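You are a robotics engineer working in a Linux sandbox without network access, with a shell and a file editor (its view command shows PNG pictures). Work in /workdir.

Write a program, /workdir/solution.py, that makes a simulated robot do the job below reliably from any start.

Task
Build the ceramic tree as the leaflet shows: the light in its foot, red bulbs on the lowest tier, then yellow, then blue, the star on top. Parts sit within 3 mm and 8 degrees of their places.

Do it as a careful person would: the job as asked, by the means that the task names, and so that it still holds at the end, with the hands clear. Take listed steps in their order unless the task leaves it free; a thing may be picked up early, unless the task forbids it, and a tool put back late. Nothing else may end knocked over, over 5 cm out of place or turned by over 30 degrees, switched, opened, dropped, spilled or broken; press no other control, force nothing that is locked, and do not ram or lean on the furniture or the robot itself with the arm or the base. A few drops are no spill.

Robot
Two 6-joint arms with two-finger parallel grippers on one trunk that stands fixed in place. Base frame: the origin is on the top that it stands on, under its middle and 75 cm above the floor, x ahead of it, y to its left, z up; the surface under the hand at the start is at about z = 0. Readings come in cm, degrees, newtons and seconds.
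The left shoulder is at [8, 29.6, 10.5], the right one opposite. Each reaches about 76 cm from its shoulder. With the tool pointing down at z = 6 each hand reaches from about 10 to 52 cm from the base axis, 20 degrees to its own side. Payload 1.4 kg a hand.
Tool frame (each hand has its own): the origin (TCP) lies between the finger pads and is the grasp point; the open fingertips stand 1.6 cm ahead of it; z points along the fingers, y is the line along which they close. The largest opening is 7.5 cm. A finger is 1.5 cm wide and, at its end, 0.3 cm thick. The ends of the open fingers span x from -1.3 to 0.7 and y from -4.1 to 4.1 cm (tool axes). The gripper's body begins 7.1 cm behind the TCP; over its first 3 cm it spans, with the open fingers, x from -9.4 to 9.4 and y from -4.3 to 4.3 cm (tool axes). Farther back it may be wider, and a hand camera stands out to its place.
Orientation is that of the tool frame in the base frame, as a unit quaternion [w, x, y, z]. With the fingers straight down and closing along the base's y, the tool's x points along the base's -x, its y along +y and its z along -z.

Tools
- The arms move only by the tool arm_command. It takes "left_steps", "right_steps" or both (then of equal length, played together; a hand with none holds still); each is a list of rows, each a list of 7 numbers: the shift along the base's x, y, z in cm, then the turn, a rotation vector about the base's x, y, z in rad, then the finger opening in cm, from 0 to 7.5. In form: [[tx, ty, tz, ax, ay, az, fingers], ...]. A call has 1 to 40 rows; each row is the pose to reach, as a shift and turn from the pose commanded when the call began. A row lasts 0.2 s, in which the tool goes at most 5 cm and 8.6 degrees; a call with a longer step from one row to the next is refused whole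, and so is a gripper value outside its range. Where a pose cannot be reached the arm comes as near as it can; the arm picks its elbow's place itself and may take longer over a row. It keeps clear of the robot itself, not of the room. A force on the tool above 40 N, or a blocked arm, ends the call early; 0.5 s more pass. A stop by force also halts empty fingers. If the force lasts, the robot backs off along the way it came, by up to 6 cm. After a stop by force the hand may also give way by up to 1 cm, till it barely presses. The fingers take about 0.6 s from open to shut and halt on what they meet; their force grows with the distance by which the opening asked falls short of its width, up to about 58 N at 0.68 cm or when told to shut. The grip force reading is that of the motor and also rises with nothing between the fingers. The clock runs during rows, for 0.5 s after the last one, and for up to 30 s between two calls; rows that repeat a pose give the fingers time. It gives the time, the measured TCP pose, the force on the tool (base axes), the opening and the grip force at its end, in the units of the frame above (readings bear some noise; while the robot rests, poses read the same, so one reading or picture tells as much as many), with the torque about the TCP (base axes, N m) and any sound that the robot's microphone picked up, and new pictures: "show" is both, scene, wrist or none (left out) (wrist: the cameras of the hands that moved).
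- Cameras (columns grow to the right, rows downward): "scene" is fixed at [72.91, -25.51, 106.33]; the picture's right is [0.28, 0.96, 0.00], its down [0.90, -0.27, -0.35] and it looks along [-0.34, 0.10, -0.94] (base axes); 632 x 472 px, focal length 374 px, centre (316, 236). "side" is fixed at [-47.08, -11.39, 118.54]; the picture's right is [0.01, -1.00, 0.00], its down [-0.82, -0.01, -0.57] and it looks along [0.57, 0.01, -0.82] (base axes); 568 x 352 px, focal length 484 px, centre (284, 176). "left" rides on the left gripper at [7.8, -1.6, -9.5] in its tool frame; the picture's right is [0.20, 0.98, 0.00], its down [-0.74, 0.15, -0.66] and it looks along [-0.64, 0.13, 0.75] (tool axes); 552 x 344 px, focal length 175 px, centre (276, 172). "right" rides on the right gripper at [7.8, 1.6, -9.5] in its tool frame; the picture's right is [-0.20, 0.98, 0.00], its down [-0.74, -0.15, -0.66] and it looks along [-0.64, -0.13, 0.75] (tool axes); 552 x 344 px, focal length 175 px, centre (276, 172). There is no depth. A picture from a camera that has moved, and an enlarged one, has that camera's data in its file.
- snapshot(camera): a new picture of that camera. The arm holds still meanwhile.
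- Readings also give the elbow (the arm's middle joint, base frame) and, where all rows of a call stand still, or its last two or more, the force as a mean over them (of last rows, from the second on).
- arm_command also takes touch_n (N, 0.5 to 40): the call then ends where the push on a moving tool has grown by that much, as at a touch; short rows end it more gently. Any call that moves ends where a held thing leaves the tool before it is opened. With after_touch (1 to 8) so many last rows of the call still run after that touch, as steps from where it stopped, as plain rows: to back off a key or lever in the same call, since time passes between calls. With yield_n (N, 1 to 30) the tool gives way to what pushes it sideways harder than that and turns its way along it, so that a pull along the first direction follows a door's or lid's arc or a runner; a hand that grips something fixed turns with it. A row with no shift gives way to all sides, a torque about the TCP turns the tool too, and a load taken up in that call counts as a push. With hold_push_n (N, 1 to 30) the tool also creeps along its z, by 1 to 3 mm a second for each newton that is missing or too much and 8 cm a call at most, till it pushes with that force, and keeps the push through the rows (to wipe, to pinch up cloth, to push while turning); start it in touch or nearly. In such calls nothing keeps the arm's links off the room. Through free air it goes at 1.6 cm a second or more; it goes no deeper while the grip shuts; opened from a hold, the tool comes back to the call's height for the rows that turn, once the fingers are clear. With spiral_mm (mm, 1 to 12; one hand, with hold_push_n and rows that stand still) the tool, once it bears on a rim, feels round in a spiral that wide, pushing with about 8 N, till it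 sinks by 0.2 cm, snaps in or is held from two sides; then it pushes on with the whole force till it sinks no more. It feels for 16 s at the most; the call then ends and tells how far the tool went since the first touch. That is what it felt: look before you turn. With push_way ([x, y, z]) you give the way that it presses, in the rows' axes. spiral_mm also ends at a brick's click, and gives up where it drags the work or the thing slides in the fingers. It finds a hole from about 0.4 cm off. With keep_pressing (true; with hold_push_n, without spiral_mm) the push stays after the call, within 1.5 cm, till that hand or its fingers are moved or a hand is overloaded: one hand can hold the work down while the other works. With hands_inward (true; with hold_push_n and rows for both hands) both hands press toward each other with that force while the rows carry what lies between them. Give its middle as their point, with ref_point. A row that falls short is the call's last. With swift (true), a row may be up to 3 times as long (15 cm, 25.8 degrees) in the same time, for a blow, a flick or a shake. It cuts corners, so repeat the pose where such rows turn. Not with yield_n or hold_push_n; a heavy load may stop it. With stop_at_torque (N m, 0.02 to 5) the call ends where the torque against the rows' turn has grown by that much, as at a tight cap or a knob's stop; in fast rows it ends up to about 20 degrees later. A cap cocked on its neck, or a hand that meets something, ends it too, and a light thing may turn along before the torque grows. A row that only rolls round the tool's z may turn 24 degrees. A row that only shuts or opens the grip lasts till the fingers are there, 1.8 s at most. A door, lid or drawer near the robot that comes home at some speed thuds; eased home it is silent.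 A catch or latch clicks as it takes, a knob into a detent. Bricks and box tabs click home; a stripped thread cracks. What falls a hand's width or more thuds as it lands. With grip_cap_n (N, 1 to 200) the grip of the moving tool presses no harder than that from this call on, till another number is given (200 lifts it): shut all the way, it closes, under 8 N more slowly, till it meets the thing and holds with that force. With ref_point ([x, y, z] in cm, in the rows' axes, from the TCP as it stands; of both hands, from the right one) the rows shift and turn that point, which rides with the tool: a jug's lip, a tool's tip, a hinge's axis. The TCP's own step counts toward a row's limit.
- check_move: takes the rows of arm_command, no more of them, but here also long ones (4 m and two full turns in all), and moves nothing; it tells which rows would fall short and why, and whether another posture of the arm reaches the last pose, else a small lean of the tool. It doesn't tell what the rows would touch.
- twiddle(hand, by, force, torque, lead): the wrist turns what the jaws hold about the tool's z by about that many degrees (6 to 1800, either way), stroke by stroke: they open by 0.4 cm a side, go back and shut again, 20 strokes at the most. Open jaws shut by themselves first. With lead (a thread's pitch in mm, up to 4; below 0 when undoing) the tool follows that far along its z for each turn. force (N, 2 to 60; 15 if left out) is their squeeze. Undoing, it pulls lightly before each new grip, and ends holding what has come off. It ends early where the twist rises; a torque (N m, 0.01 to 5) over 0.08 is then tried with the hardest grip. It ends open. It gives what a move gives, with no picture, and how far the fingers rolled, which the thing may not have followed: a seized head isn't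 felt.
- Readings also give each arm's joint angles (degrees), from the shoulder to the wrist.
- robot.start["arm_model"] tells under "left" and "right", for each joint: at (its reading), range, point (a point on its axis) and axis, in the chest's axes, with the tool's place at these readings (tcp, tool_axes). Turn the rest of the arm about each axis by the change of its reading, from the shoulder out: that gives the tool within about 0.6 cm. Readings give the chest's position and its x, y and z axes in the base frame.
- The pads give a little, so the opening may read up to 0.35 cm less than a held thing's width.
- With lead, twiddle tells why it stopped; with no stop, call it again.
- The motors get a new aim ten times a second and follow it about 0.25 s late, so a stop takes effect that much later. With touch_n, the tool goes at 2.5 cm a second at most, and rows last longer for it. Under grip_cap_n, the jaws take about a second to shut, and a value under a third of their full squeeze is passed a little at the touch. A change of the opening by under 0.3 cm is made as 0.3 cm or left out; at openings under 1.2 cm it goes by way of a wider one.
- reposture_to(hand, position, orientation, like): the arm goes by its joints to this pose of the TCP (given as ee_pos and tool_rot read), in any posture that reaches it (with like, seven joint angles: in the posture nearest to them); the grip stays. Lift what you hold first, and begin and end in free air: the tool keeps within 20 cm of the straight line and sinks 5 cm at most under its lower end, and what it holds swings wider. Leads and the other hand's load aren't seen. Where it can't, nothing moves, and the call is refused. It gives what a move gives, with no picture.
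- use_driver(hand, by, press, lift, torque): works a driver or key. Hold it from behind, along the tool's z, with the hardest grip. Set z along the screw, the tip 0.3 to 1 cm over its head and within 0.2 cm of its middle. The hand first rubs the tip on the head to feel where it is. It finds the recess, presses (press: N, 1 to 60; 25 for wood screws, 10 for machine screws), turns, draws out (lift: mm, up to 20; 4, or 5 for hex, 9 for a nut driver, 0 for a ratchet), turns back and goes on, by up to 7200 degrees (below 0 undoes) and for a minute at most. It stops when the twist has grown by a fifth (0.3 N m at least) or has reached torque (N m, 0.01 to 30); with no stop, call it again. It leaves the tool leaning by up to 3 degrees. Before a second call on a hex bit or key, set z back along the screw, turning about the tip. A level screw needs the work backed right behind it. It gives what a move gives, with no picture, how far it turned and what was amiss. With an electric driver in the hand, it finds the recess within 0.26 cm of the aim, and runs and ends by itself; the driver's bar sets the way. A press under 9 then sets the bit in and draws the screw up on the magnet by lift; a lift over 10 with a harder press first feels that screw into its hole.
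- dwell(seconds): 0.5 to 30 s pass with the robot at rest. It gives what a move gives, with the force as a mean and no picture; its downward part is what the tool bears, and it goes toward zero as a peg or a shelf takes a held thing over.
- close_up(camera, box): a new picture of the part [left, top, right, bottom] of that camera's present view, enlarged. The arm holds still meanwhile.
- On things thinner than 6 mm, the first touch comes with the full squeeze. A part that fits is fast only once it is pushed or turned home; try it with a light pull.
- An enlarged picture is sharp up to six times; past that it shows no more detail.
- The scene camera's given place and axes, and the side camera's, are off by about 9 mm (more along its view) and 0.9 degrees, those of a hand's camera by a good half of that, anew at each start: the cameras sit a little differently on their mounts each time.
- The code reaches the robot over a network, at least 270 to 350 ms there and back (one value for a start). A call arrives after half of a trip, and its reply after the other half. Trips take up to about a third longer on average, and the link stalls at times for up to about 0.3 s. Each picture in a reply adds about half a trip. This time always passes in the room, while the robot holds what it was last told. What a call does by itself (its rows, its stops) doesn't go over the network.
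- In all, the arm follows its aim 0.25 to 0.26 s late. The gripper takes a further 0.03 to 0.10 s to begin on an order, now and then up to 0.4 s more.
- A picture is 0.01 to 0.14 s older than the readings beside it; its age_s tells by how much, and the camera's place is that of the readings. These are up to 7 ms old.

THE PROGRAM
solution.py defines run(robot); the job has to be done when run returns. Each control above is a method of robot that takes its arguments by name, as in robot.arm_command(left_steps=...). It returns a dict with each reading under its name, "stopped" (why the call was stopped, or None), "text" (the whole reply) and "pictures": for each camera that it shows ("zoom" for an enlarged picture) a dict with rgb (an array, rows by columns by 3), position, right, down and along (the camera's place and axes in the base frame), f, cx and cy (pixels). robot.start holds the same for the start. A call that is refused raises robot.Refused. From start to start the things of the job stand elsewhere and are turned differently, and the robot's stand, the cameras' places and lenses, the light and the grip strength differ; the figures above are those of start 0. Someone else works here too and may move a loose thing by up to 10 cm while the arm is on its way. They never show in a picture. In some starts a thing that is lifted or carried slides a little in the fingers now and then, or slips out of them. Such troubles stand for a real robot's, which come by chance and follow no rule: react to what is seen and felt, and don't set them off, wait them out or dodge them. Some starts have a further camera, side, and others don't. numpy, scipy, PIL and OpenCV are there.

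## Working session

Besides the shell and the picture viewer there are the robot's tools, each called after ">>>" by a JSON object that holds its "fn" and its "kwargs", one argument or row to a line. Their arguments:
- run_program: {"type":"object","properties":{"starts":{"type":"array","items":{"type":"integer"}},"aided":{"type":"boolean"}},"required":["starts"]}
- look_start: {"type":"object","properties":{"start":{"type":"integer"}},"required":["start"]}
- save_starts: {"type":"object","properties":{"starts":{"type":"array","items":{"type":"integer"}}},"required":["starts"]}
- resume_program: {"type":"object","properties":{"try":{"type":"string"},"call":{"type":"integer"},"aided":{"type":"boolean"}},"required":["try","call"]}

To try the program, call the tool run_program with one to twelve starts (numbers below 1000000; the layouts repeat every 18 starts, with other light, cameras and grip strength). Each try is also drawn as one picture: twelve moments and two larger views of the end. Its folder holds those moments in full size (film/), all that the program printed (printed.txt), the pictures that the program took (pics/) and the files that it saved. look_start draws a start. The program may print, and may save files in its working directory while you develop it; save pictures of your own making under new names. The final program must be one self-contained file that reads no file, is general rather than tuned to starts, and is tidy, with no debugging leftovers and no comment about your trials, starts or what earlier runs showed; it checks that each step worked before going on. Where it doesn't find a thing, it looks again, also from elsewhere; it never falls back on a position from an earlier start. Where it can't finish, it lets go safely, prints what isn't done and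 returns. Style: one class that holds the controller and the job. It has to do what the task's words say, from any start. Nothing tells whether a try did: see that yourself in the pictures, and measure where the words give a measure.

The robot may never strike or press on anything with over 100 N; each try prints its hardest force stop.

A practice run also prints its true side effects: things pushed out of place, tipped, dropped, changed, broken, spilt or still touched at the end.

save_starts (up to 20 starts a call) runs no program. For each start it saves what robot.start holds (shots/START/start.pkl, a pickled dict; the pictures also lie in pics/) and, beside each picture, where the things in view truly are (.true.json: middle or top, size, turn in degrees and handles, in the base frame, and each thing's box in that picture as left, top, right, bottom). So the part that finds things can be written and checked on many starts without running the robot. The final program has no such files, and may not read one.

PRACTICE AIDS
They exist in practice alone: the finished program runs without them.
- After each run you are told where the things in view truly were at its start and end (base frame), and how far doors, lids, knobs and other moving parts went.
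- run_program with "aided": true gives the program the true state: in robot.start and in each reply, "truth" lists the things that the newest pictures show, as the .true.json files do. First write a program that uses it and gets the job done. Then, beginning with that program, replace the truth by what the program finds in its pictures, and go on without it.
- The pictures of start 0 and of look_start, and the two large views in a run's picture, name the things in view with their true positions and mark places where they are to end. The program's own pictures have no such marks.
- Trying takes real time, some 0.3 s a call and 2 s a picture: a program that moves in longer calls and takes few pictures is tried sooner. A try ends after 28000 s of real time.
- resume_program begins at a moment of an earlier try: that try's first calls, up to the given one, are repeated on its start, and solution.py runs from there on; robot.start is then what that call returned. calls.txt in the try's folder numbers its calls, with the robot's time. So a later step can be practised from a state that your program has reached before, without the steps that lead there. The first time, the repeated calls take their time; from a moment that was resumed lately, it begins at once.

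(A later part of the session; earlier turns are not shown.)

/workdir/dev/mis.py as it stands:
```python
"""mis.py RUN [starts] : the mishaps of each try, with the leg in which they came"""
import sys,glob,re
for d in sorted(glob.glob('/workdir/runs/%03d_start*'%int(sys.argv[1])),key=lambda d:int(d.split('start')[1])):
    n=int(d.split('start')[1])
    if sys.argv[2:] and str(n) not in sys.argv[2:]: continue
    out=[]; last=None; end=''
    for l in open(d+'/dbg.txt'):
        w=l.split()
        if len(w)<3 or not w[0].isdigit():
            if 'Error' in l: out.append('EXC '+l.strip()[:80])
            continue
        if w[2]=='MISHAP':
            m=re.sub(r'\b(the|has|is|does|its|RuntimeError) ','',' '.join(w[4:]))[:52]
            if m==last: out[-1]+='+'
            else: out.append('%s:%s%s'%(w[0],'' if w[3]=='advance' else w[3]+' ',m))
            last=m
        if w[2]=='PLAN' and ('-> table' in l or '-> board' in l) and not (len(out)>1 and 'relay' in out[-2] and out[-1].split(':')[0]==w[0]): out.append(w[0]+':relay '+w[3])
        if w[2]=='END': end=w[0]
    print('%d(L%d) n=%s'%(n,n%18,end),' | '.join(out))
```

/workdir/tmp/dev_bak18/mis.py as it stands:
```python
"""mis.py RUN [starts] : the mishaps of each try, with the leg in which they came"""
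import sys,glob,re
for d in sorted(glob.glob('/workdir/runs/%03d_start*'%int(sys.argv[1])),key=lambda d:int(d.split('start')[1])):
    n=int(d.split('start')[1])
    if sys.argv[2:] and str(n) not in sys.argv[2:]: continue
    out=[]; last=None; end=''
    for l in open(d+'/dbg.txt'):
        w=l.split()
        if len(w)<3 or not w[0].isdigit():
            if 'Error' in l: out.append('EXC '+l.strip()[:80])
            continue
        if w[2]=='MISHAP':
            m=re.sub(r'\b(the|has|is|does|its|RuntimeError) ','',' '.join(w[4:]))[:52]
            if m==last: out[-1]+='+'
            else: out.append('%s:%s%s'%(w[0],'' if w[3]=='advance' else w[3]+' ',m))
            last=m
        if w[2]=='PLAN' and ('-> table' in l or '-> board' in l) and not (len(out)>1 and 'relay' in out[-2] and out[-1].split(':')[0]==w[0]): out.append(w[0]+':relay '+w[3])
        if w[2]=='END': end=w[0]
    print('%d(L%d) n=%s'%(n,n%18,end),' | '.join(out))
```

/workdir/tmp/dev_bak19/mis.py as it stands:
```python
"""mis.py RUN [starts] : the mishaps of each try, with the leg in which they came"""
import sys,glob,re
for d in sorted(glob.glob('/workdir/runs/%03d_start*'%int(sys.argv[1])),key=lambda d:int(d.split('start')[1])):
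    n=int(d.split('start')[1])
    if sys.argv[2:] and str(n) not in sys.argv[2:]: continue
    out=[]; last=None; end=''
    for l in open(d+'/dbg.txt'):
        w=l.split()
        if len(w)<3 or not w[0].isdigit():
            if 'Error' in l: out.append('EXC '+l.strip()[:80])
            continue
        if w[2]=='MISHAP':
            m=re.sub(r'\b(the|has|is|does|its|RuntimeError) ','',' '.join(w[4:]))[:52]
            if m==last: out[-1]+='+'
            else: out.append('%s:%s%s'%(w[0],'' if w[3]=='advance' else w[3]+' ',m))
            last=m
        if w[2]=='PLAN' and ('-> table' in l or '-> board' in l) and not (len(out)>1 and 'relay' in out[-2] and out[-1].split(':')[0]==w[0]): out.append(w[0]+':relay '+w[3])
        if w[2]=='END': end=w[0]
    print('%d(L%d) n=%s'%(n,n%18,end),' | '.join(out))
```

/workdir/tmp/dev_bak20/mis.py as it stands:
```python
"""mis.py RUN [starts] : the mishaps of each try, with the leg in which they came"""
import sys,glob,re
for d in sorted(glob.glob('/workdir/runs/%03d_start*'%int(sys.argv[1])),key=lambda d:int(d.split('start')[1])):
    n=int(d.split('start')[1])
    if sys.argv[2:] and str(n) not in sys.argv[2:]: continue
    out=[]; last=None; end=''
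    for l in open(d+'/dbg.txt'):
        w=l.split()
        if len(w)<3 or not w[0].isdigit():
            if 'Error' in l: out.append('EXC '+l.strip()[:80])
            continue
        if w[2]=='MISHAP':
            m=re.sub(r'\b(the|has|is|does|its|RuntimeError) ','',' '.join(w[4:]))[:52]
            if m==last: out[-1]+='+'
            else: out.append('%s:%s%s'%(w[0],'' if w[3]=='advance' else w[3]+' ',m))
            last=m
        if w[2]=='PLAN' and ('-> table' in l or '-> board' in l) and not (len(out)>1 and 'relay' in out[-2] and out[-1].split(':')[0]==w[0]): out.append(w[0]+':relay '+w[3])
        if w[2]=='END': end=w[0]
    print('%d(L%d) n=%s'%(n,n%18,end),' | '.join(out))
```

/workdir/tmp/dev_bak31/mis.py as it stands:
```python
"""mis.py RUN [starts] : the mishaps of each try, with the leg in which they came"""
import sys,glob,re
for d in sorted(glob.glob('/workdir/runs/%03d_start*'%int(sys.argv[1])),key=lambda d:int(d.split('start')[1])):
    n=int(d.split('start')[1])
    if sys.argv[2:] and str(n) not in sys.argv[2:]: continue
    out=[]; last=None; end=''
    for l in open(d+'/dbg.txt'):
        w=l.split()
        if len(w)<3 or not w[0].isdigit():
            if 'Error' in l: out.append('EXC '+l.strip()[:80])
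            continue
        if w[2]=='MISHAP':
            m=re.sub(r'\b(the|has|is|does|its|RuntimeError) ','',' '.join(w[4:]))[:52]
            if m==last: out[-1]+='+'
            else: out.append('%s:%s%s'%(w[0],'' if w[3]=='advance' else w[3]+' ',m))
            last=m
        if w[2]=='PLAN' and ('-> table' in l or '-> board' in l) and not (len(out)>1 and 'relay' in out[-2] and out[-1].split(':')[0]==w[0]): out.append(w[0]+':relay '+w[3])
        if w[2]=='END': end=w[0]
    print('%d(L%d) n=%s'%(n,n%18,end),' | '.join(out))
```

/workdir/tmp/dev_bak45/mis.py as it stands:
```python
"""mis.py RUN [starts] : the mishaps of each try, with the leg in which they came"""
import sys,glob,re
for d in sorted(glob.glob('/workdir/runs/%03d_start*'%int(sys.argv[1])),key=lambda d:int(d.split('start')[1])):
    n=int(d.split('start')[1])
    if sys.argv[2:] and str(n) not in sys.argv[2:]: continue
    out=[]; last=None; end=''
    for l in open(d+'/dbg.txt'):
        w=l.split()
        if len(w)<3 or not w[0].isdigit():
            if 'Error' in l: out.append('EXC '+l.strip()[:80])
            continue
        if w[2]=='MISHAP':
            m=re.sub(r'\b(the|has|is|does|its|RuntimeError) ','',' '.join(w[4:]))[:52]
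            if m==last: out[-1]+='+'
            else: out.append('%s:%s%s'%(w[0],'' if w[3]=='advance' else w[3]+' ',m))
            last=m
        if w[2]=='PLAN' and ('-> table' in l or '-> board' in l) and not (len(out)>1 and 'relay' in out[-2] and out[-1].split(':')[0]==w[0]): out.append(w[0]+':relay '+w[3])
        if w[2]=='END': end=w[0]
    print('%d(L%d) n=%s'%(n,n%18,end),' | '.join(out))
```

>>> {"fn": "run_program", "kwargs": {
  "starts": [97,98,99,100,101,102,103,104,105,106,107,108]
}}

```text
start 97: the program ran to its end; ended at 756 s after 437 calls; force stops 0; side effects: none; picture: runs/045_start97/film.png
truly, at the start (base frame, cm): tree foot middle [40.8, -19.0, 2.8], turned -49.0 degrees; battery light middle [50.9, -36.8, 1.3], turned 24.0 degrees; large tree tier middle [59.1, -46.4, 3.0], turned 136.0 degrees; red peg bulb middle [28.3, -29.9, 1.9], turned -18.0 degrees; red peg bulb middle [43.6, -0.8, 1.9], turned 104.0 degrees; red peg bulb middle [4.7, -7.6, 1.9], turned -27.0 degrees; red peg bulb middle [45.6, -8.9, 1.9], turned 126.0 degrees; medium tree tier middle [58.0, -24.0, 2.8], turned -45.0 degrees; yellow peg bulb middle [38.2, 3.8, 1.9], turned -95.0 degrees; yellow peg bulb middle [14.8, -29.4, 1.9], turned -110.0 degrees; yellow peg bulb middle [32.1, -36.2, 1.9], turned 27.0 degrees; yellow peg bulb middle [34.7, -3.4, 1.9], turned -125.0 degrees; small tree tier middle [16.2, 8.9, 2.6], turned 17.0 degrees; blue peg bulb middle [29.3, -21.9, 1.9], turned 173.0 degrees; blue peg bulb middle [45.4, -29.1, 1.9], turned 76.0 degrees; blue peg bulb middle [24.6, 5.1, 1.9], turned -121.0 degrees
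truly, at the end (base frame, cm): tree foot middle [40.8, -19.0, 2.8], turned -49.0 degrees; battery light middle [40.8, -18.9, 5.7], turned 50.0 degrees; large tree tier middle [40.7, -19.0, 7.0], turned -139.0 degrees; red peg bulb middle [33.6, -18.5, 6.6], turned -51.0 degrees; red peg bulb middle [40.2, -26.2, 6.6], turned 145.0 degrees; red peg bulb middle [47.9, -19.5, 6.6], turned 149.0 degrees; red peg bulb middle [41.2, -11.9, 6.6], turned 151.0 degrees; medium tree tier middle [40.7, -19.0, 11.2], turned 41.0 degrees; yellow peg bulb middle [36.4, -22.9, 11.0], turned -111.0 degrees; yellow peg bulb middle [44.5, -23.4, 11.0], turned -174.0 degrees; yellow peg bulb middle [45.0, -15.2, 11.0], turned 54.0 degrees; yellow peg bulb middle [36.9, -14.7, 11.0], turned -174.0 degrees; small tree tier middle [40.7, -19.0, 15.0], turned -48.0 degrees; blue peg bulb middle [45.2, -19.2, 15.0], turned 168.0 degrees; blue peg bulb middle [40.5, -23.5, 15.0], turned 58.0 degrees; blue peg bulb middle [36.3, -18.8, 15.0], turned -154.0 degrees
The tree is built.

start 98: the program ran to its end; ended at 801 s after 482 calls; force stops 0; side effects: none; picture: runs/045_start98/film.png
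truly, at the start (base frame, cm): tree foot middle [37.0, -32.8, 2.8], turned 59.0 degrees; battery light middle [15.2, -19.9, 1.3], turned 155.0 degrees; large tree tier middle [49.4, -50.0, 3.0], turned 62.0 degrees; red peg bulb middle [9.4, -6.3, 1.9], turned 146.0 degrees; red peg bulb middle [31.0, 5.0, 1.9], turned 130.0 degrees; red peg bulb middle [40.6, -8.7, 1.9], turned 105.0 degrees; red peg bulb middle [38.9, 0.1, 1.9], turned 59.0 degrees; medium tree tier middle [64.6, -37.6, 2.8], turned -175.0 degrees; yellow peg bulb middle [15.2, -10.8, 1.9], turned 178.0 degrees; yellow peg bulb middle [50.5, -9.4, 1.9], turned 110.0 degrees; yellow peg bulb middle [28.4, -25.9, 1.9], turned -75.0 degrees; small tree tier middle [10.7, 4.6, 2.6], turned -58.0 degrees; blue peg bulb middle [34.9, -17.7, 1.9], turned -16.0 degrees; blue peg bulb middle [32.1, -1.1, 1.9], turned 24.0 degrees; blue peg bulb middle [42.4, -4.8, 1.9], turned 30.0 degrees; blue peg bulb middle [28.8, 23.6, 1.9], turned 69.0 degrees
truly, at the end (base frame, cm): tree foot middle [37.0, -32.8, 2.8], turned 59.0 degrees; battery light middle [37.0, -32.8, 5.7], turned 124.0 degrees; large tree tier middle [37.1, -32.8, 7.0], turned 59.0 degrees; red peg bulb middle [35.3, -25.8, 6.6], turned -124.0 degrees; red peg bulb middle [44.0, -31.0, 6.6], turned 113.0 degrees; red peg bulb middle [38.8, -39.7, 6.6], turned 30.0 degrees; red peg bulb middle [30.1, -34.5, 6.6], turned 74.0 degrees; medium tree tier middle [37.1, -32.8, 11.2], turned 150.0 degrees; yellow peg bulb middle [32.1, -29.9, 11.0], turned -48.0 degrees; yellow peg bulb middle [42.1, -35.7, 11.0], turned 88.0 degrees; yellow peg bulb middle [34.2, -37.8, 11.0], turned 75.0 degrees; small tree tier middle [37.1, -32.8, 15.0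], turned 149.0 degrees; blue peg bulb middle [36.1, -28.5, 15.0], turned -46.0 degrees; blue peg bulb middle [41.4, -31.8, 15.0], turned -24.0 degrees; blue peg bulb middle [32.8, -33.8, 15.0], turned 43.0 degrees; blue peg bulb middle [38.1, -37.1, 15.0], turned 41.0 degrees
The tree is built.

start 99: the program ran to its end; ended at 926 s after 547 calls; force stops 0; side effects: none; picture: runs/045_start99/film.png
truly, at the start (base frame, cm): tree foot middle [36.8, -26.3, 2.8], turned -46.0 degrees; battery light middle [49.5, -36.5, 1.3], turned 110.0 degrees; large tree tier middle [56.4, -45.0, 3.0], turned -41.0 degrees; red peg bulb middle [19.8, -22.8, 1.9], turned -140.0 degrees; red peg bulb middle [20.8, 7.6, 1.9], turned -28.0 degrees; red peg bulb middle [30.4, 6.7, 1.9], turned -86.0 degrees; red peg bulb middle [24.6, -30.1, 1.9], turned -38.0 degrees; medium tree tier middle [58.0, -24.0, 2.8], turned -45.0 degrees; yellow peg bulb middle [30.3, -20.3, 1.9], turned -45.0 degrees; yellow peg bulb middle [50.9, -17.5, 1.9], turned -55.0 degrees; yellow peg bulb middle [9.5, -3.8, 1.9], turned -153.0 degrees; yellow peg bulb middle [23.5, -26.9, 1.9], turned 127.0 degrees; small tree tier middle [17.1, 19.1, 2.6], turned 177.0 degrees; blue peg bulb middle [30.4, -37.5, 1.9], turned -131.0 degrees; blue peg bulb middle [13.1, -1.9, 0.6], turned -139.0 degrees; blue peg bulb middle [45.5, -11.7, 1.9], turned 132.0 degrees
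truly, at the end (base frame, cm): tree foot middle [36.8, -26.3, 2.8], turned -46.0 degrees; battery light middle [36.7, -26.3, 5.7], turned 153.0 degrees; large tree tier middle [36.8, -26.3, 7.0], turned 43.0 degrees; red peg bulb middle [37.0, -19.2, 6.6], turned -52.0 degrees; red peg bulb middle [29.7, -26.1, 6.6], turned -88.0 degrees; medium tree tier middle [36.8, -26.3, 11.2], turned 43.0 degrees; yellow peg bulb middle [32.9, -22.1, 11.0], turned -85.0 degrees; yellow peg bulb middle [32.6, -30.2, 11.0], turned 160.0 degrees; yellow peg bulb middle [41.0, -22.4, 11.0], turned 66.0 degrees; small tree tier middle [36.8, -26.4, 15.0], turned 132.0 degrees; blue peg bulb middle [41.3, -26.6, 15.0], turned -148.0 degrees; blue peg bulb middle [39.4, 11.2, 0.6], turned 34.0 degrees; blue peg bulb middle [32.4, -26.2, 15.0], turned 99.0 degrees; blue peg bulb middle [37.0, -21.9, 15.0], turned 162.0 degrees; tree tip middle [42.5, -4.5, 2.6], turned 30.0 degrees; gold star middle [19.9, -1.6, 3.3], turned 45.0 degrees
Not done: 1 x blue bulb on the small tier.
Not done: 1 x tip on the small tier.
Not done: 1 x star on the tip.

start 100: the program ran to its end; ended at 938 s after 514 calls; force stops 0; side effects: none; picture: runs/045_start100/film.png
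truly, at the start (base frame, cm): tree foot middle [15.2, -10.2, 2.8], turned 23.0 degrees; battery light middle [29.1, -3.3, 1.3], turned 110.0 degrees; large tree tier middle [44.0, -38.7, 3.0], turned -163.0 degrees; red peg bulb middle [45.5, 15.9, 1.9], turned 130.0 degrees; red peg bulb middle [44.3, 1.3, 1.9], turned 42.0 degrees; red peg bulb middle [38.1, -0.8, 1.9], turned 130.0 degrees; red peg bulb middle [48.8, 12.4, 1.9], turned -137.0 degrees; medium tree tier middle [42.0, -16.9, 2.8], turned -94.0 degrees; yellow peg bulb middle [20.3, 12.7, 1.9], turned -167.0 degrees; yellow peg bulb middle [46.6, 27.0, 0.6], turned -139.0 degrees; yellow peg bulb middle [39.5, 47.4, 1.9], turned 144.0 degrees; small tree tier middle [50.0, 41.3, 2.6], turned -62.0 degrees; blue peg bulb middle [35.3, -5.6, 1.9], turned -70.0 degrees; blue peg bulb middle [45.1, -3.7, 1.9], turned 59.0 degrees; blue peg bulb middle [33.7, 30.5, 1.9], turned -2.0 degrees; blue peg bulb middle [46.1, 21.3, 1.9], turned 31.0 degrees
truly, at the end (base frame, cm): tree foot middle [23.9, -12.2, 2.8], turned 29.0 degrees; battery light middle [23.9, -12.3, 5.7], turned 95.0 degrees; large tree tier middle [23.9, -12.3, 7.0], turned -150.0 degrees; red peg bulb middle [22.1, -19.2, 6.6], turned 102.0 degrees; red peg bulb middle [30.8, -14.2, 6.6], turned 163.0 degrees; medium tree tier middle [24.0, -12.3, 11.2], turned -60.0 degrees; yellow peg bulb middle [29.0, -9.4, 11.0], turned -149.0 degrees; small tree tier middle [24.0, -12.3, 15.0], turned -150.0 degrees; blue peg bulb middle [28.2, -13.5, 15.0], turned -19.0 degrees; blue peg bulb middle [22.8, -16.6, 15.0], turned 120.0 degrees; blue peg bulb middle [19.7, -11.2, 15.0], turned -59.0 degrees; blue peg bulb middle [25.1,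 -8.0, 15.0], turned 1.0 degrees; tree tip middle [24.0, -12.4, 18.6], turned 30.0 degrees; gold star middle [23.9, -12.4, 22.6], turned -62.0 degrees
The tree is built.

start 101: the program ran to its end; ended at 835 s after 485 calls; force stops 0; side effects: none; picture: runs/045_start101/film.png
truly, at the start (base frame, cm): tree foot middle [39.4, -21.0, 2.8], turned -44.0 degrees; battery light middle [50.9, -18.3, 1.3], turned 126.0 degrees; large tree tier middle [57.3, -49.7, 3.0], turned -55.0 degrees; red peg bulb middle [22.3, -20.3, 1.9], turned -162.0 degrees; red peg bulb middle [44.3, -11.3, 1.9], turned 123.0 degrees; red peg bulb middle [30.6, -27.5, 1.9], turned 172.0 degrees; red peg bulb middle [26.7, -38.6, 1.9], turned 120.0 degrees; medium tree tier middle [58.0, -27.4, 2.8], turned -44.0 degrees; yellow peg bulb middle [32.0, 7.7, 1.9], turned 66.0 degrees; yellow peg bulb middle [23.6, 15.8, 1.9], turned -140.0 degrees; yellow peg bulb middle [26.4, 1.8, 1.9], turned 21.0 degrees; small tree tier middle [12.9, 6.8, 2.6], turned -70.0 degrees; blue peg bulb middle [1.5, -8.4, 1.9], turned -85.0 degrees; blue peg bulb middle [28.2, 18.4, 1.9], turned -45.0 degrees; blue peg bulb middle [21.9, -29.1, 1.9], turned 56.0 degrees; blue peg bulb middle [32.7, 13.3, 1.9], turned 0.0 degrees
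truly, at the end (base frame, cm): tree foot middle [39.4, -21.0, 2.8], turned -44.0 degrees; battery light middle [39.4, -20.9, 5.7], turned 157.0 degrees; large tree tier middle [39.5, -21.0, 7.0], turned -43.0 degrees; red peg bulb middle [39.7, -28.2, 6.6], turned 51.0 degrees; red peg bulb middle [39.3, -13.8, 6.6], turned 151.0 degrees; red peg bulb middle [46.6, -20.8, 6.6], turned 160.0 degrees; red peg bulb middle [32.4, -21.2, 6.6], turned 152.0 degrees; medium tree tier middle [39.5, -21.0, 11.2], turned 48.0 degrees; yellow peg bulb middle [35.2, -17.1, 11.0], turned 9.0 degrees; yellow peg bulb middle [43.4, -16.7, 11.0], turned -168.0 degrees; yellow peg bulb middle [35.6, -25.2, 11.0], turned 122.0 degrees; yellow peg bulb middle [43.7, -24.9, 11.0], turned -22.0 degrees; small tree tier middle [39.5, -20.9, 15.0], turned -132.0 degrees; blue peg bulb middle [44.0, -20.7, 15.0], turned -98.0 degrees; blue peg bulb middle [35.0, -21.1, 15.0], turned -88.0 degrees; blue peg bulb middle [39.2, -16.5, 15.0], turned 58.0 degrees
The tree is built.

start 102: the program ran to its end; ended at 970 s after 542 calls; force stops 0; side effects: none; picture: runs/045_start102/film.png
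truly, at the start (base frame, cm): tree foot middle [37.7, -2.2, 2.8], turned -97.0 degrees; battery light middle [40.7, -35.6, 1.3], turned -92.0 degrees; large tree tier middle [23.8, -37.6, 3.0], turned 54.0 degrees; red peg bulb middle [20.3, -5.7, 1.9], turned 82.0 degrees; red peg bulb middle [18.4, 0.9, 1.9], turned 91.0 degrees; red peg bulb middle [11.5, -3.4, 1.9], turned 87.0 degrees; red peg bulb middle [11.0, -10.9, 1.9], turned 54.0 degrees; medium tree tier middle [43.9, -18.8, 2.8], turned -89.0 degrees; yellow peg bulb middle [23.3, 29.1, 1.9], turned -152.0 degrees; yellow peg bulb middle [14.9, 2.9, 1.9], turned 62.0 degrees; yellow peg bulb middle [40.5, 17.2, 1.9], turned -52.0 degrees; yellow peg bulb middle [48.3, 22.3, 1.9], turned 114.0 degrees; small tree tier middle [24.4, 40.6, 2.6], turned -54.0 degrees; blue peg bulb middle [24.9, 20.9, 1.9], turned -159.0 degrees; blue peg bulb middle [23.7, -11.8, 1.9], turned 168.0 degrees; blue peg bulb middle [41.6, 40.3, 1.9], turned 21.0 degrees
truly, at the end (base frame, cm): tree foot middle [37.7, -2.2, 2.8], turned -97.0 degrees; battery light middle [37.7, -2.2, 5.7], turned -98.0 degrees; large tree tier middle [37.7, -2.2, 7.0], turned 84.0 degrees; red peg bulb middle [33.2, 3.3, 6.6], turned 47.0 degrees; red peg bulb middle [32.2, -6.7, 6.6], turned 130.0 degrees; red peg bulb middle [42.2, -7.8, 6.6], turned 81.0 degrees; red peg bulb middle [43.3, 2.3, 6.6], turned 4.0 degrees; medium tree tier middle [37.7, -2.2, 11.2], turned -96.0 degrees; yellow peg bulb middle [43.4, -2.9, 11.0], turned -141.0 degrees; yellow peg bulb middle [37.1, -7.9, 11.0], turned 72.0 degrees; yellow peg bulb middle [38.3, 3.5, 11.0], turned -132.0 degrees; yellow peg bulb middle [32.0, -1.7, 11.0], turned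 79.0 degrees; small tree tier middle [37.7, -2.3, 15.0], turned -7.0 degrees; blue peg bulb middle [40.4, -5.8, 15.0], turned -134.0 degrees; blue peg bulb middle [34.2, -5.0, 15.0], turned -136.0 degrees; blue peg bulb middle [41.2, 0.4, 15.0], turned -78.0 degrees
The tree is built.

start 103: the program ran to its end; ended at 1004 s after 576 calls; force stops 0; side effects: none; picture: runs/045_start103/film.png
truly, at the start (base frame, cm): tree foot middle [31.5, -3.0, 2.8], turned -90.0 degrees; battery light middle [41.9, -2.4, 1.3], turned -151.0 degrees; large tree tier middle [32.9, -35.8, 3.0], turned -80.0 degrees; red peg bulb middle [11.6, 20.0, 1.9], turned -134.0 degrees; red peg bulb middle [44.5, 17.3, 1.9], turned 68.0 degrees; red peg bulb middle [19.1, -4.2, 1.9], turned -114.0 degrees; red peg bulb middle [47.1, 24.7, 1.9], turned -115.0 degrees; medium tree tier middle [33.7, -19.4, 2.8], turned -86.0 degrees; yellow peg bulb middle [45.7, 29.8, 1.9], turned -154.0 degrees; yellow peg bulb middle [47.7, -3.3, 1.9], turned 120.0 degrees; yellow peg bulb middle [50.0, -12.9, 1.9], turned -86.0 degrees; yellow peg bulb middle [46.6, 21.2, 1.9], turned 145.0 degrees; small tree tier middle [25.1, 44.7, 2.6], turned 64.0 degrees; blue peg bulb middle [25.3, 32.0, 1.9], turned 152.0 degrees; blue peg bulb middle [44.2, 13.3, 1.9], turned 47.0 degrees; blue peg bulb middle [35.3, 28.0, 0.6], turned 0.0 degrees
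truly, at the end (base frame, cm): tree foot middle [31.5, -3.0, 2.8], turned -90.0 degrees; battery light middle [31.4, -3.0, 5.7], turned -137.0 degrees; large tree tier middle [31.5, -3.0, 7.0], turned 1.0 degrees; red peg bulb middle [36.7, -8.0, 6.6], turned -74.0 degrees; red peg bulb middle [26.4, 2.0, 6.6], turned -23.0 degrees; red peg bulb middle [26.6, -8.1, 6.6], turned -160.0 degrees; red peg bulb middle [36.5, 2.2, 6.6], turned 170.0 degrees; medium tree tier middle [31.5, -3.0, 11.2], turned 1.0 degrees; yellow peg bulb middle [31.3, 2.8, 11.0], turned 117.0 degrees; yellow peg bulb middle [25.7, -3.1, 11.0], turned 105.0 degrees; yellow peg bulb middle [31.6, -8.7, 11.0], turned -69.0 degrees; yellow peg bulb middle [37.2, -2.8, 11.0], turned 72.0 degrees; small tree tier middle [31.5, -2.9, 15.0], turned 1.0 degrees; blue peg bulb middle [28.4, -6.1, 15.0], turned 123.0 degrees; blue peg bulb middle [28.3, 0.2, 15.0], turned 77.0 degrees; blue peg bulb middle [34.7, -6.1, 15.0], turned 57.0 degrees
The tree is built.

start 104: the program ran to its end; ended at 774 s after 449 calls; force stops 0; side effects: none; picture: runs/045_start104/film.png
truly, at the start (base frame, cm): tree foot middle [36.0, -25.9, 2.8], turned -46.0 degrees; battery light middle [26.1, -37.2, 1.3], turned -176.0 degrees; large tree tier middle [50.9, -52.7, 3.0], turned -72.0 degrees; red peg bulb middle [18.8, -15.7, 1.9], turned 113.0 degrees; red peg bulb middle [26.5, 3.3, 1.9], turned 44.0 degrees; red peg bulb middle [22.6, 5.0, 1.9], turned -72.0 degrees; red peg bulb middle [37.9, 1.8, 1.9], turned 127.0 degrees; medium tree tier middle [56.8, -24.0, 2.8], turned -42.0 degrees; yellow peg bulb middle [39.4, -14.6, 1.9], turned -139.0 degrees; yellow peg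 bulb middle [7.2, -3.0, 1.9], turned 27.0 degrees; yellow peg bulb middle [43.0, -42.2, 1.9], turned 129.0 degrees; yellow peg bulb middle [20.2, -23.1, 1.9], turned -59.0 degrees; small tree tier middle [17.3, 9.7, 2.6], turned -38.0 degrees; blue peg bulb middle [45.7, -29.7, 1.9], turned 150.0 degrees; blue peg bulb middle [33.0, 10.3, 1.9], turned -116.0 degrees; blue peg bulb middle [11.8, 0.1, 1.9], turned -163.0 degrees
truly, at the end (base frame, cm): tree foot middle [36.0, -25.9, 2.8], turned -46.0 degrees; battery light middle [36.1, -25.8, 5.7], turned -147.0 degrees; large tree tier middle [36.0, -25.8, 7.0], turned -46.0 degrees; red peg bulb middle [36.0, -33.0, 6.6], turned 37.0 degrees; red peg bulb middle [28.9, -25.8, 6.6], turned -1.0 degrees; red peg bulb middle [43.1, -25.9, 6.6], turned -147.0 degrees; red peg bulb middle [36.1, -18.7, 6.6], turned 171.0 degrees; medium tree tier middle [36.1, -25.8, 11.2], turned 45.0 degrees; yellow peg bulb middle [32.0, -21.7, 11.0], turned 146.0 degrees; yellow peg bulb middle [40.2, -29.9, 11.0], turned -94.0 degrees; yellow peg bulb middle [32.0, -29.9, 11.0], turned 133.0 degrees; yellow peg bulb middle [40.2, -21.7, 11.0], turned -14.0 degrees; small tree tier middle [36.0, -25.8, 15.0], turned -45.0 degrees; blue peg bulb middle [40.5, -25.8, 15.0], turned 15.0 degrees; blue peg bulb middle [31.6, -25.8, 15.0], turned -161.0 degrees; blue peg bulb middle [36.1, -21.3, 15.0], turned 152.0 degrees
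The tree is built.

start 105: the program ran to its end; ended at 800 s after 475 calls; force stops 0; side effects: none; picture: runs/045_start105/film.png
truly, at the start (base frame, cm): tree foot middle [39.6, -21.0, 2.8], turned 140.0 degrees; battery light middle [44.8, -35.3, 1.3], turned 143.0 degrees; large tree tier middle [65.4, -38.5, 3.0], turned 136.0 degrees; red peg bulb middle [24.3, 7.5, 1.9], turned 128.0 degrees; red peg bulb middle [7.1, -13.6, 1.9], turned -29.0 degrees; red peg bulb middle [24.3, -24.8, 1.9], turned 162.0 degrees; red peg bulb middle [44.1, -9.1, 1.9], turned -52.0 degrees; medium tree tier middle [58.0, -24.0, 2.8], turned -45.0 degrees; yellow peg bulb middle [37.1, 2.8, 1.9], turned -132.0 degrees; yellow peg bulb middle [48.5, -29.7, 1.9], turned 178.0 degrees; yellow peg bulb middle [29.2, 2.2, 1.9], turned 165.0 degrees; yellow peg bulb middle [6.1, -8.0, 1.9], turned -112.0 degrees; small tree tier middle [8.4, 8.2, 2.6], turned 20.0 degrees; blue peg bulb middle [51.6, -14.8, 1.9], turned -19.0 degrees; blue peg bulb middle [17.3, -16.9, 1.9], turned -52.0 degrees; blue peg bulb middle [39.5, 12.4, 1.9], turned -6.0 degrees
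truly, at the end (base frame, cm): tree foot middle [39.6, -21.0, 2.8], turned 140.0 degrees; battery light middle [39.7, -21.0, 5.7], turned 177.0 degrees; large tree tier middle [39.6, -21.1, 7.0], turned 139.0 degrees; red peg bulb middle [32.5, -21.5, 6.6], turned 87.0 degrees; red peg bulb middle [46.7, -20.5, 6.6], turned -71.0 degrees; red peg bulb middle [40.1, -28.2, 6.6], turned 16.0 degrees; red peg bulb middle [39.1, -14.0, 6.6], turned 28.0 degrees; medium tree tier middle [39.6, -21.0, 11.2], turned -41.0 degrees; yellow peg bulb middle [35.8, -25.3, 11.0], turned -143.0 degrees; yellow peg bulb middle [43.4, -16.7, 11.0], turned -88.0 degrees; yellow peg bulb middle [35.3, -17.2, 11.0], turned 109.0 degrees; yellow peg bulb middle [43.9, -24.8, 11.0], turned 175.0 degrees; small tree tier middle [39.7, -21.0, 15.0], turned -42.0 degrees; blue peg bulb middle [39.4, -16.6, 15.0], turned 59.0 degrees; blue peg bulb middle [44.2, -20.8, 15.0], turned 161.0 degrees; blue peg bulb middle [39.9, -25.5, 15.0], turned 28.0 degrees
The tree is built.

start 106: the program ran to its end; ended at 805 s after 463 calls; force stops 0; side effects: none; picture: runs/045_start106/film.png
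truly, at the start (base frame, cm): tree foot middle [38.5, -22.3, 2.8], turned -45.0 degrees; battery light middle [46.1, -29.1, 1.3], turned -148.0 degrees; large tree tier middle [46.0, -49.0, 3.0], turned 70.0 degrees; red peg bulb middle [37.9, -2.8, 1.9], turned 34.0 degrees; red peg bulb middle [33.0, -36.0, 1.9], turned -71.0 degrees; red peg bulb middle [33.2, -29.9, 1.9], turned -128.0 degrees; red peg bulb middle [51.7, -32.1, 1.9], turned -30.0 degrees; medium tree tier middle [63.9, -38.2, 2.8], turned -110.0 degrees; yellow peg bulb middle [27.9, 12.1, 1.9], turned -141.0 degrees; yellow peg bulb middle [9.8, 4.7, 1.9], turned 149.0 degrees; yellow peg bulb middle [53.8, -27.8, 1.9], turned -155.0 degrees; yellow peg bulb middle [42.1, -8.9, 1.9], turned 140.0 degrees; small tree tier middle [2.7, 15.1, 2.6], turned -67.0 degrees; blue peg bulb middle [59.5, -24.3, 1.9], turned -5.0 degrees; blue peg bulb middle [22.4, -36.7, 1.9], turned 172.0 degrees; blue peg bulb middle [32.7, 1.9, 1.9], turned -14.0 degrees
truly, at the end (base frame, cm): tree foot middle [38.5, -22.3, 2.8], turned -45.0 degrees; battery light middle [38.6, -22.3, 5.7], turned -102.0 degrees; large tree tier middle [38.5, -22.2, 7.0], turned 135.0 degrees; red peg bulb middle [45.6, -22.3, 6.6], turned -1.0 degrees; red peg bulb middle [31.4, -22.2, 6.6], turned -86.0 degrees; red peg bulb middle [38.4, -29.4, 6.6], turned -129.0 degrees; red peg bulb middle [38.6, -15.1, 6.6], turned 60.0 degrees; medium tree tier middle [38.6, -22.2, 11.2], turned -46.0 degrees; yellow peg bulb middle [34.6, -18.1, 11.0], turned 142.0 degrees; yellow peg bulb middle [42.6, -26.4, 11.0], turned 13.0 degrees; yellow peg bulb middle [42.8, -18.2, 11.0], turned -172.0 degrees; yellow peg bulb middle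 [34.5, -26.2, 11.0], turned 138.0 degrees; small tree tier middle [38.6, -22.3, 15.0], turned -136.0 degrees; blue peg bulb middle [38.6, -26.8, 15.0], turned 23.0 degrees; blue peg bulb middle [43.0, -22.3, 15.0], turned 98.0 degrees; blue peg bulb middle [34.1, -22.2, 15.0], turned -60.0 degrees
The tree is built.

start 107: the program ran to its end; ended at 821 s after 484 calls; force stops 0; side effects: none; picture: runs/045_start107/film.png
truly, at the start (base frame, cm): tree foot middle [38.5, -22.3, 2.8], turned -45.0 degrees; battery light middle [41.2, -37.3, 1.3], turned -84.0 degrees; large tree tier middle [68.5, -46.3, 3.0], turned 112.0 degrees; red peg bulb middle [23.2, -30.4, 1.9], turned -26.0 degrees; red peg bulb middle [53.1, -15.9, 1.9], turned 173.0 degrees; red peg bulb middle [42.9, -9.1, 1.9], turned -56.0 degrees; red peg bulb middle [22.1, -16.4, 1.9], turned -49.0 degrees; medium tree tier middle [54.9, -31.5, 2.8], turned -56.0 degrees; yellow peg bulb middle [4.0, 8.0, 1.9], turned 19.0 degrees; yellow peg bulb middle [48.7, -13.2, 1.9], turned -63.0 degrees; yellow peg bulb middle [44.6, -13.1, 1.9], turned 131.0 degrees; yellow peg bulb middle [28.4, -27.9, 1.9], turned -158.0 degrees; small tree tier middle [25.5, 13.5, 2.6], turned -66.0 degrees; blue peg bulb middle [42.7, -3.6, 1.9], turned -138.0 degrees; blue peg bulb middle [38.7, -2.5, 1.9], turned 101.0 degrees; blue peg bulb middle [8.9, -5.5, 1.9], turned 167.0 degrees
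truly, at the end (base frame, cm): tree foot middle [38.5, -22.3, 2.8], turned -45.0 degrees; battery light middle [38.5, -22.3, 5.7], turned -54.0 degrees; large tree tier middle [38.6, -22.3, 7.0], turned 45.0 degrees; red peg bulb middle [38.6, -29.4, 6.6], turned 94.0 degrees; red peg bulb middle [38.6, -15.1, 6.6], turned -129.0 degrees; red peg bulb middle [31.5, -22.3, 6.6], turned -73.0 degrees; red peg bulb middle [45.7, -22.3, 6.6], turned -153.0 degrees; medium tree tier middle [38.6, -22.3, 11.2], turned -46.0 degrees; yellow peg bulb middle [42.6, -26.4, 11.0], turned -85.0 degrees; yellow peg bulb middle [34.5, -26.3, 11.0], turned -50.0 degrees; yellow peg bulb middle [34.7, -18.1, 11.0], turned 143.0 degrees; yellow peg bulb middle [42.8, -18.3, 11.0], turned 156.0 degrees; small tree tier middle [38.7, -22.3, 15.0], turned -46.0 degrees; blue peg bulb middle [38.8, -17.9, 15.0], turned -77.0 degrees; blue peg bulb middle [34.3, -22.2, 15.0], turned 53.0 degrees; blue peg bulb middle [38.6, -26.7, 15.0], turned 92.0 degrees
The tree is built.

start 108: the program ran to its end; ended at 784 s after 475 calls; force stops 0; side effects: none; picture: runs/045_start108/film.png
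truly, at the start (base frame, cm): tree foot middle [38.5, -22.3, 2.8], turned -45.0 degrees; battery light middle [36.5, -39.7, 1.3], turned -81.0 degrees; large tree tier middle [68.2, -40.9, 3.0], turned 154.0 degrees; red peg bulb middle [21.0, -17.1, 1.9], turned 170.0 degrees; red peg bulb middle [38.1, 12.9, 1.9], turned -68.0 degrees; red peg bulb middle [37.1, 2.8, 1.9], turned -63.0 degrees; red peg bulb middle [51.1, -35.5, 1.9], turned -108.0 degrees; medium tree tier middle [58.0, -24.0, 2.8], turned -45.0 degrees; yellow peg bulb middle [52.7, -10.8, 1.9], turned -172.0 degrees; yellow peg bulb middle [10.5, 5.4, 1.9], turned 50.0 degrees; yellow peg bulb middle [44.3, -5.8, 1.9], turned -15.0 degrees; yellow peg bulb middle [48.9, -16.6, 1.9], turned -89.0 degrees; small tree tier middle [5.5, 11.3, 2.6], turned 46.0 degrees; blue peg bulb middle [46.8, -13.5, 1.9], turned -90.0 degrees; blue peg bulb middle [21.5, -25.0, 1.9], turned -109.0 degrees; blue peg bulb middle [50.2, -29.4, 1.9], turned -69.0 degrees
truly, at the end (base frame, cm): tree foot middle [38.5, -22.3, 2.8], turned -45.0 degrees; battery light middle [38.5, -22.3, 5.7], turned -81.0 degrees; large tree tier middle [38.5, -22.3, 7.0], turned 135.0 degrees; red peg bulb middle [38.5, -29.5, 6.6], turned 21.0 degrees; red peg bulb middle [45.7, -22.3, 6.6], turned -124.0 degrees; red peg bulb middle [38.5, -15.2, 6.6], turned -18.0 degrees; red peg bulb middle [31.4, -22.3, 6.6], turned -78.0 degrees; medium tree tier middle [38.6, -22.3, 11.2], turned -44.0 degrees; yellow peg bulb middle [42.6, -18.2, 11.0], turned -171.0 degrees; yellow peg bulb middle [34.6, -26.4, 11.0], turned 20.0 degrees; yellow peg bulb middle [34.4, -18.3, 11.0], turned -74.0 degrees; yellow peg bulb middle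 [42.6, -26.3, 11.0], turned 1.0 degrees; small tree tier middle [38.6, -22.2, 15.0], turned -44.0 degrees; blue peg bulb middle [38.5, -17.8, 15.0], turned -74.0 degrees; blue peg bulb middle [43.0, -22.2, 15.0], turned -94.0 degrees; blue peg bulb middle [38.7, -26.6, 15.0], turned -114.0 degrees
The tree is built.
```

```bash
cd /workdir; python3 dev/mis.py 45 | cut -c1-170
```

```text
97(L7) n=437 
98(L8) n=482 
99(L9) n=547 404:relay blue | 442:right hand not see work+ | 446:relay blue+ | 468:relay blue+ | 492:relay blue+ | 516:relay blue | 536:right arm was stopped: stopped in 
100(L10) n=514 49:relay foot
101(L11) n=485 
102(L12) n=542 475:left arm was stopped: stopped in row 7 (left hand): 
103(L13) n=576 378:right hand lost sight of work | 467:blue bulb not go into place | 468:relay blue
104(L14) n=449 354:right arm falls short+ | 355:relay blue+ | 356:relay blue+ | 357:relay blue+ | 358:relay blue
105(L15) n=475 62:right hand lost sight of work+
106(L16) n=463 66:right hand lost sight of work | 71:large tier not where it was
107(L17) n=484 284:right arm falls short
108(L0) n=475 
```

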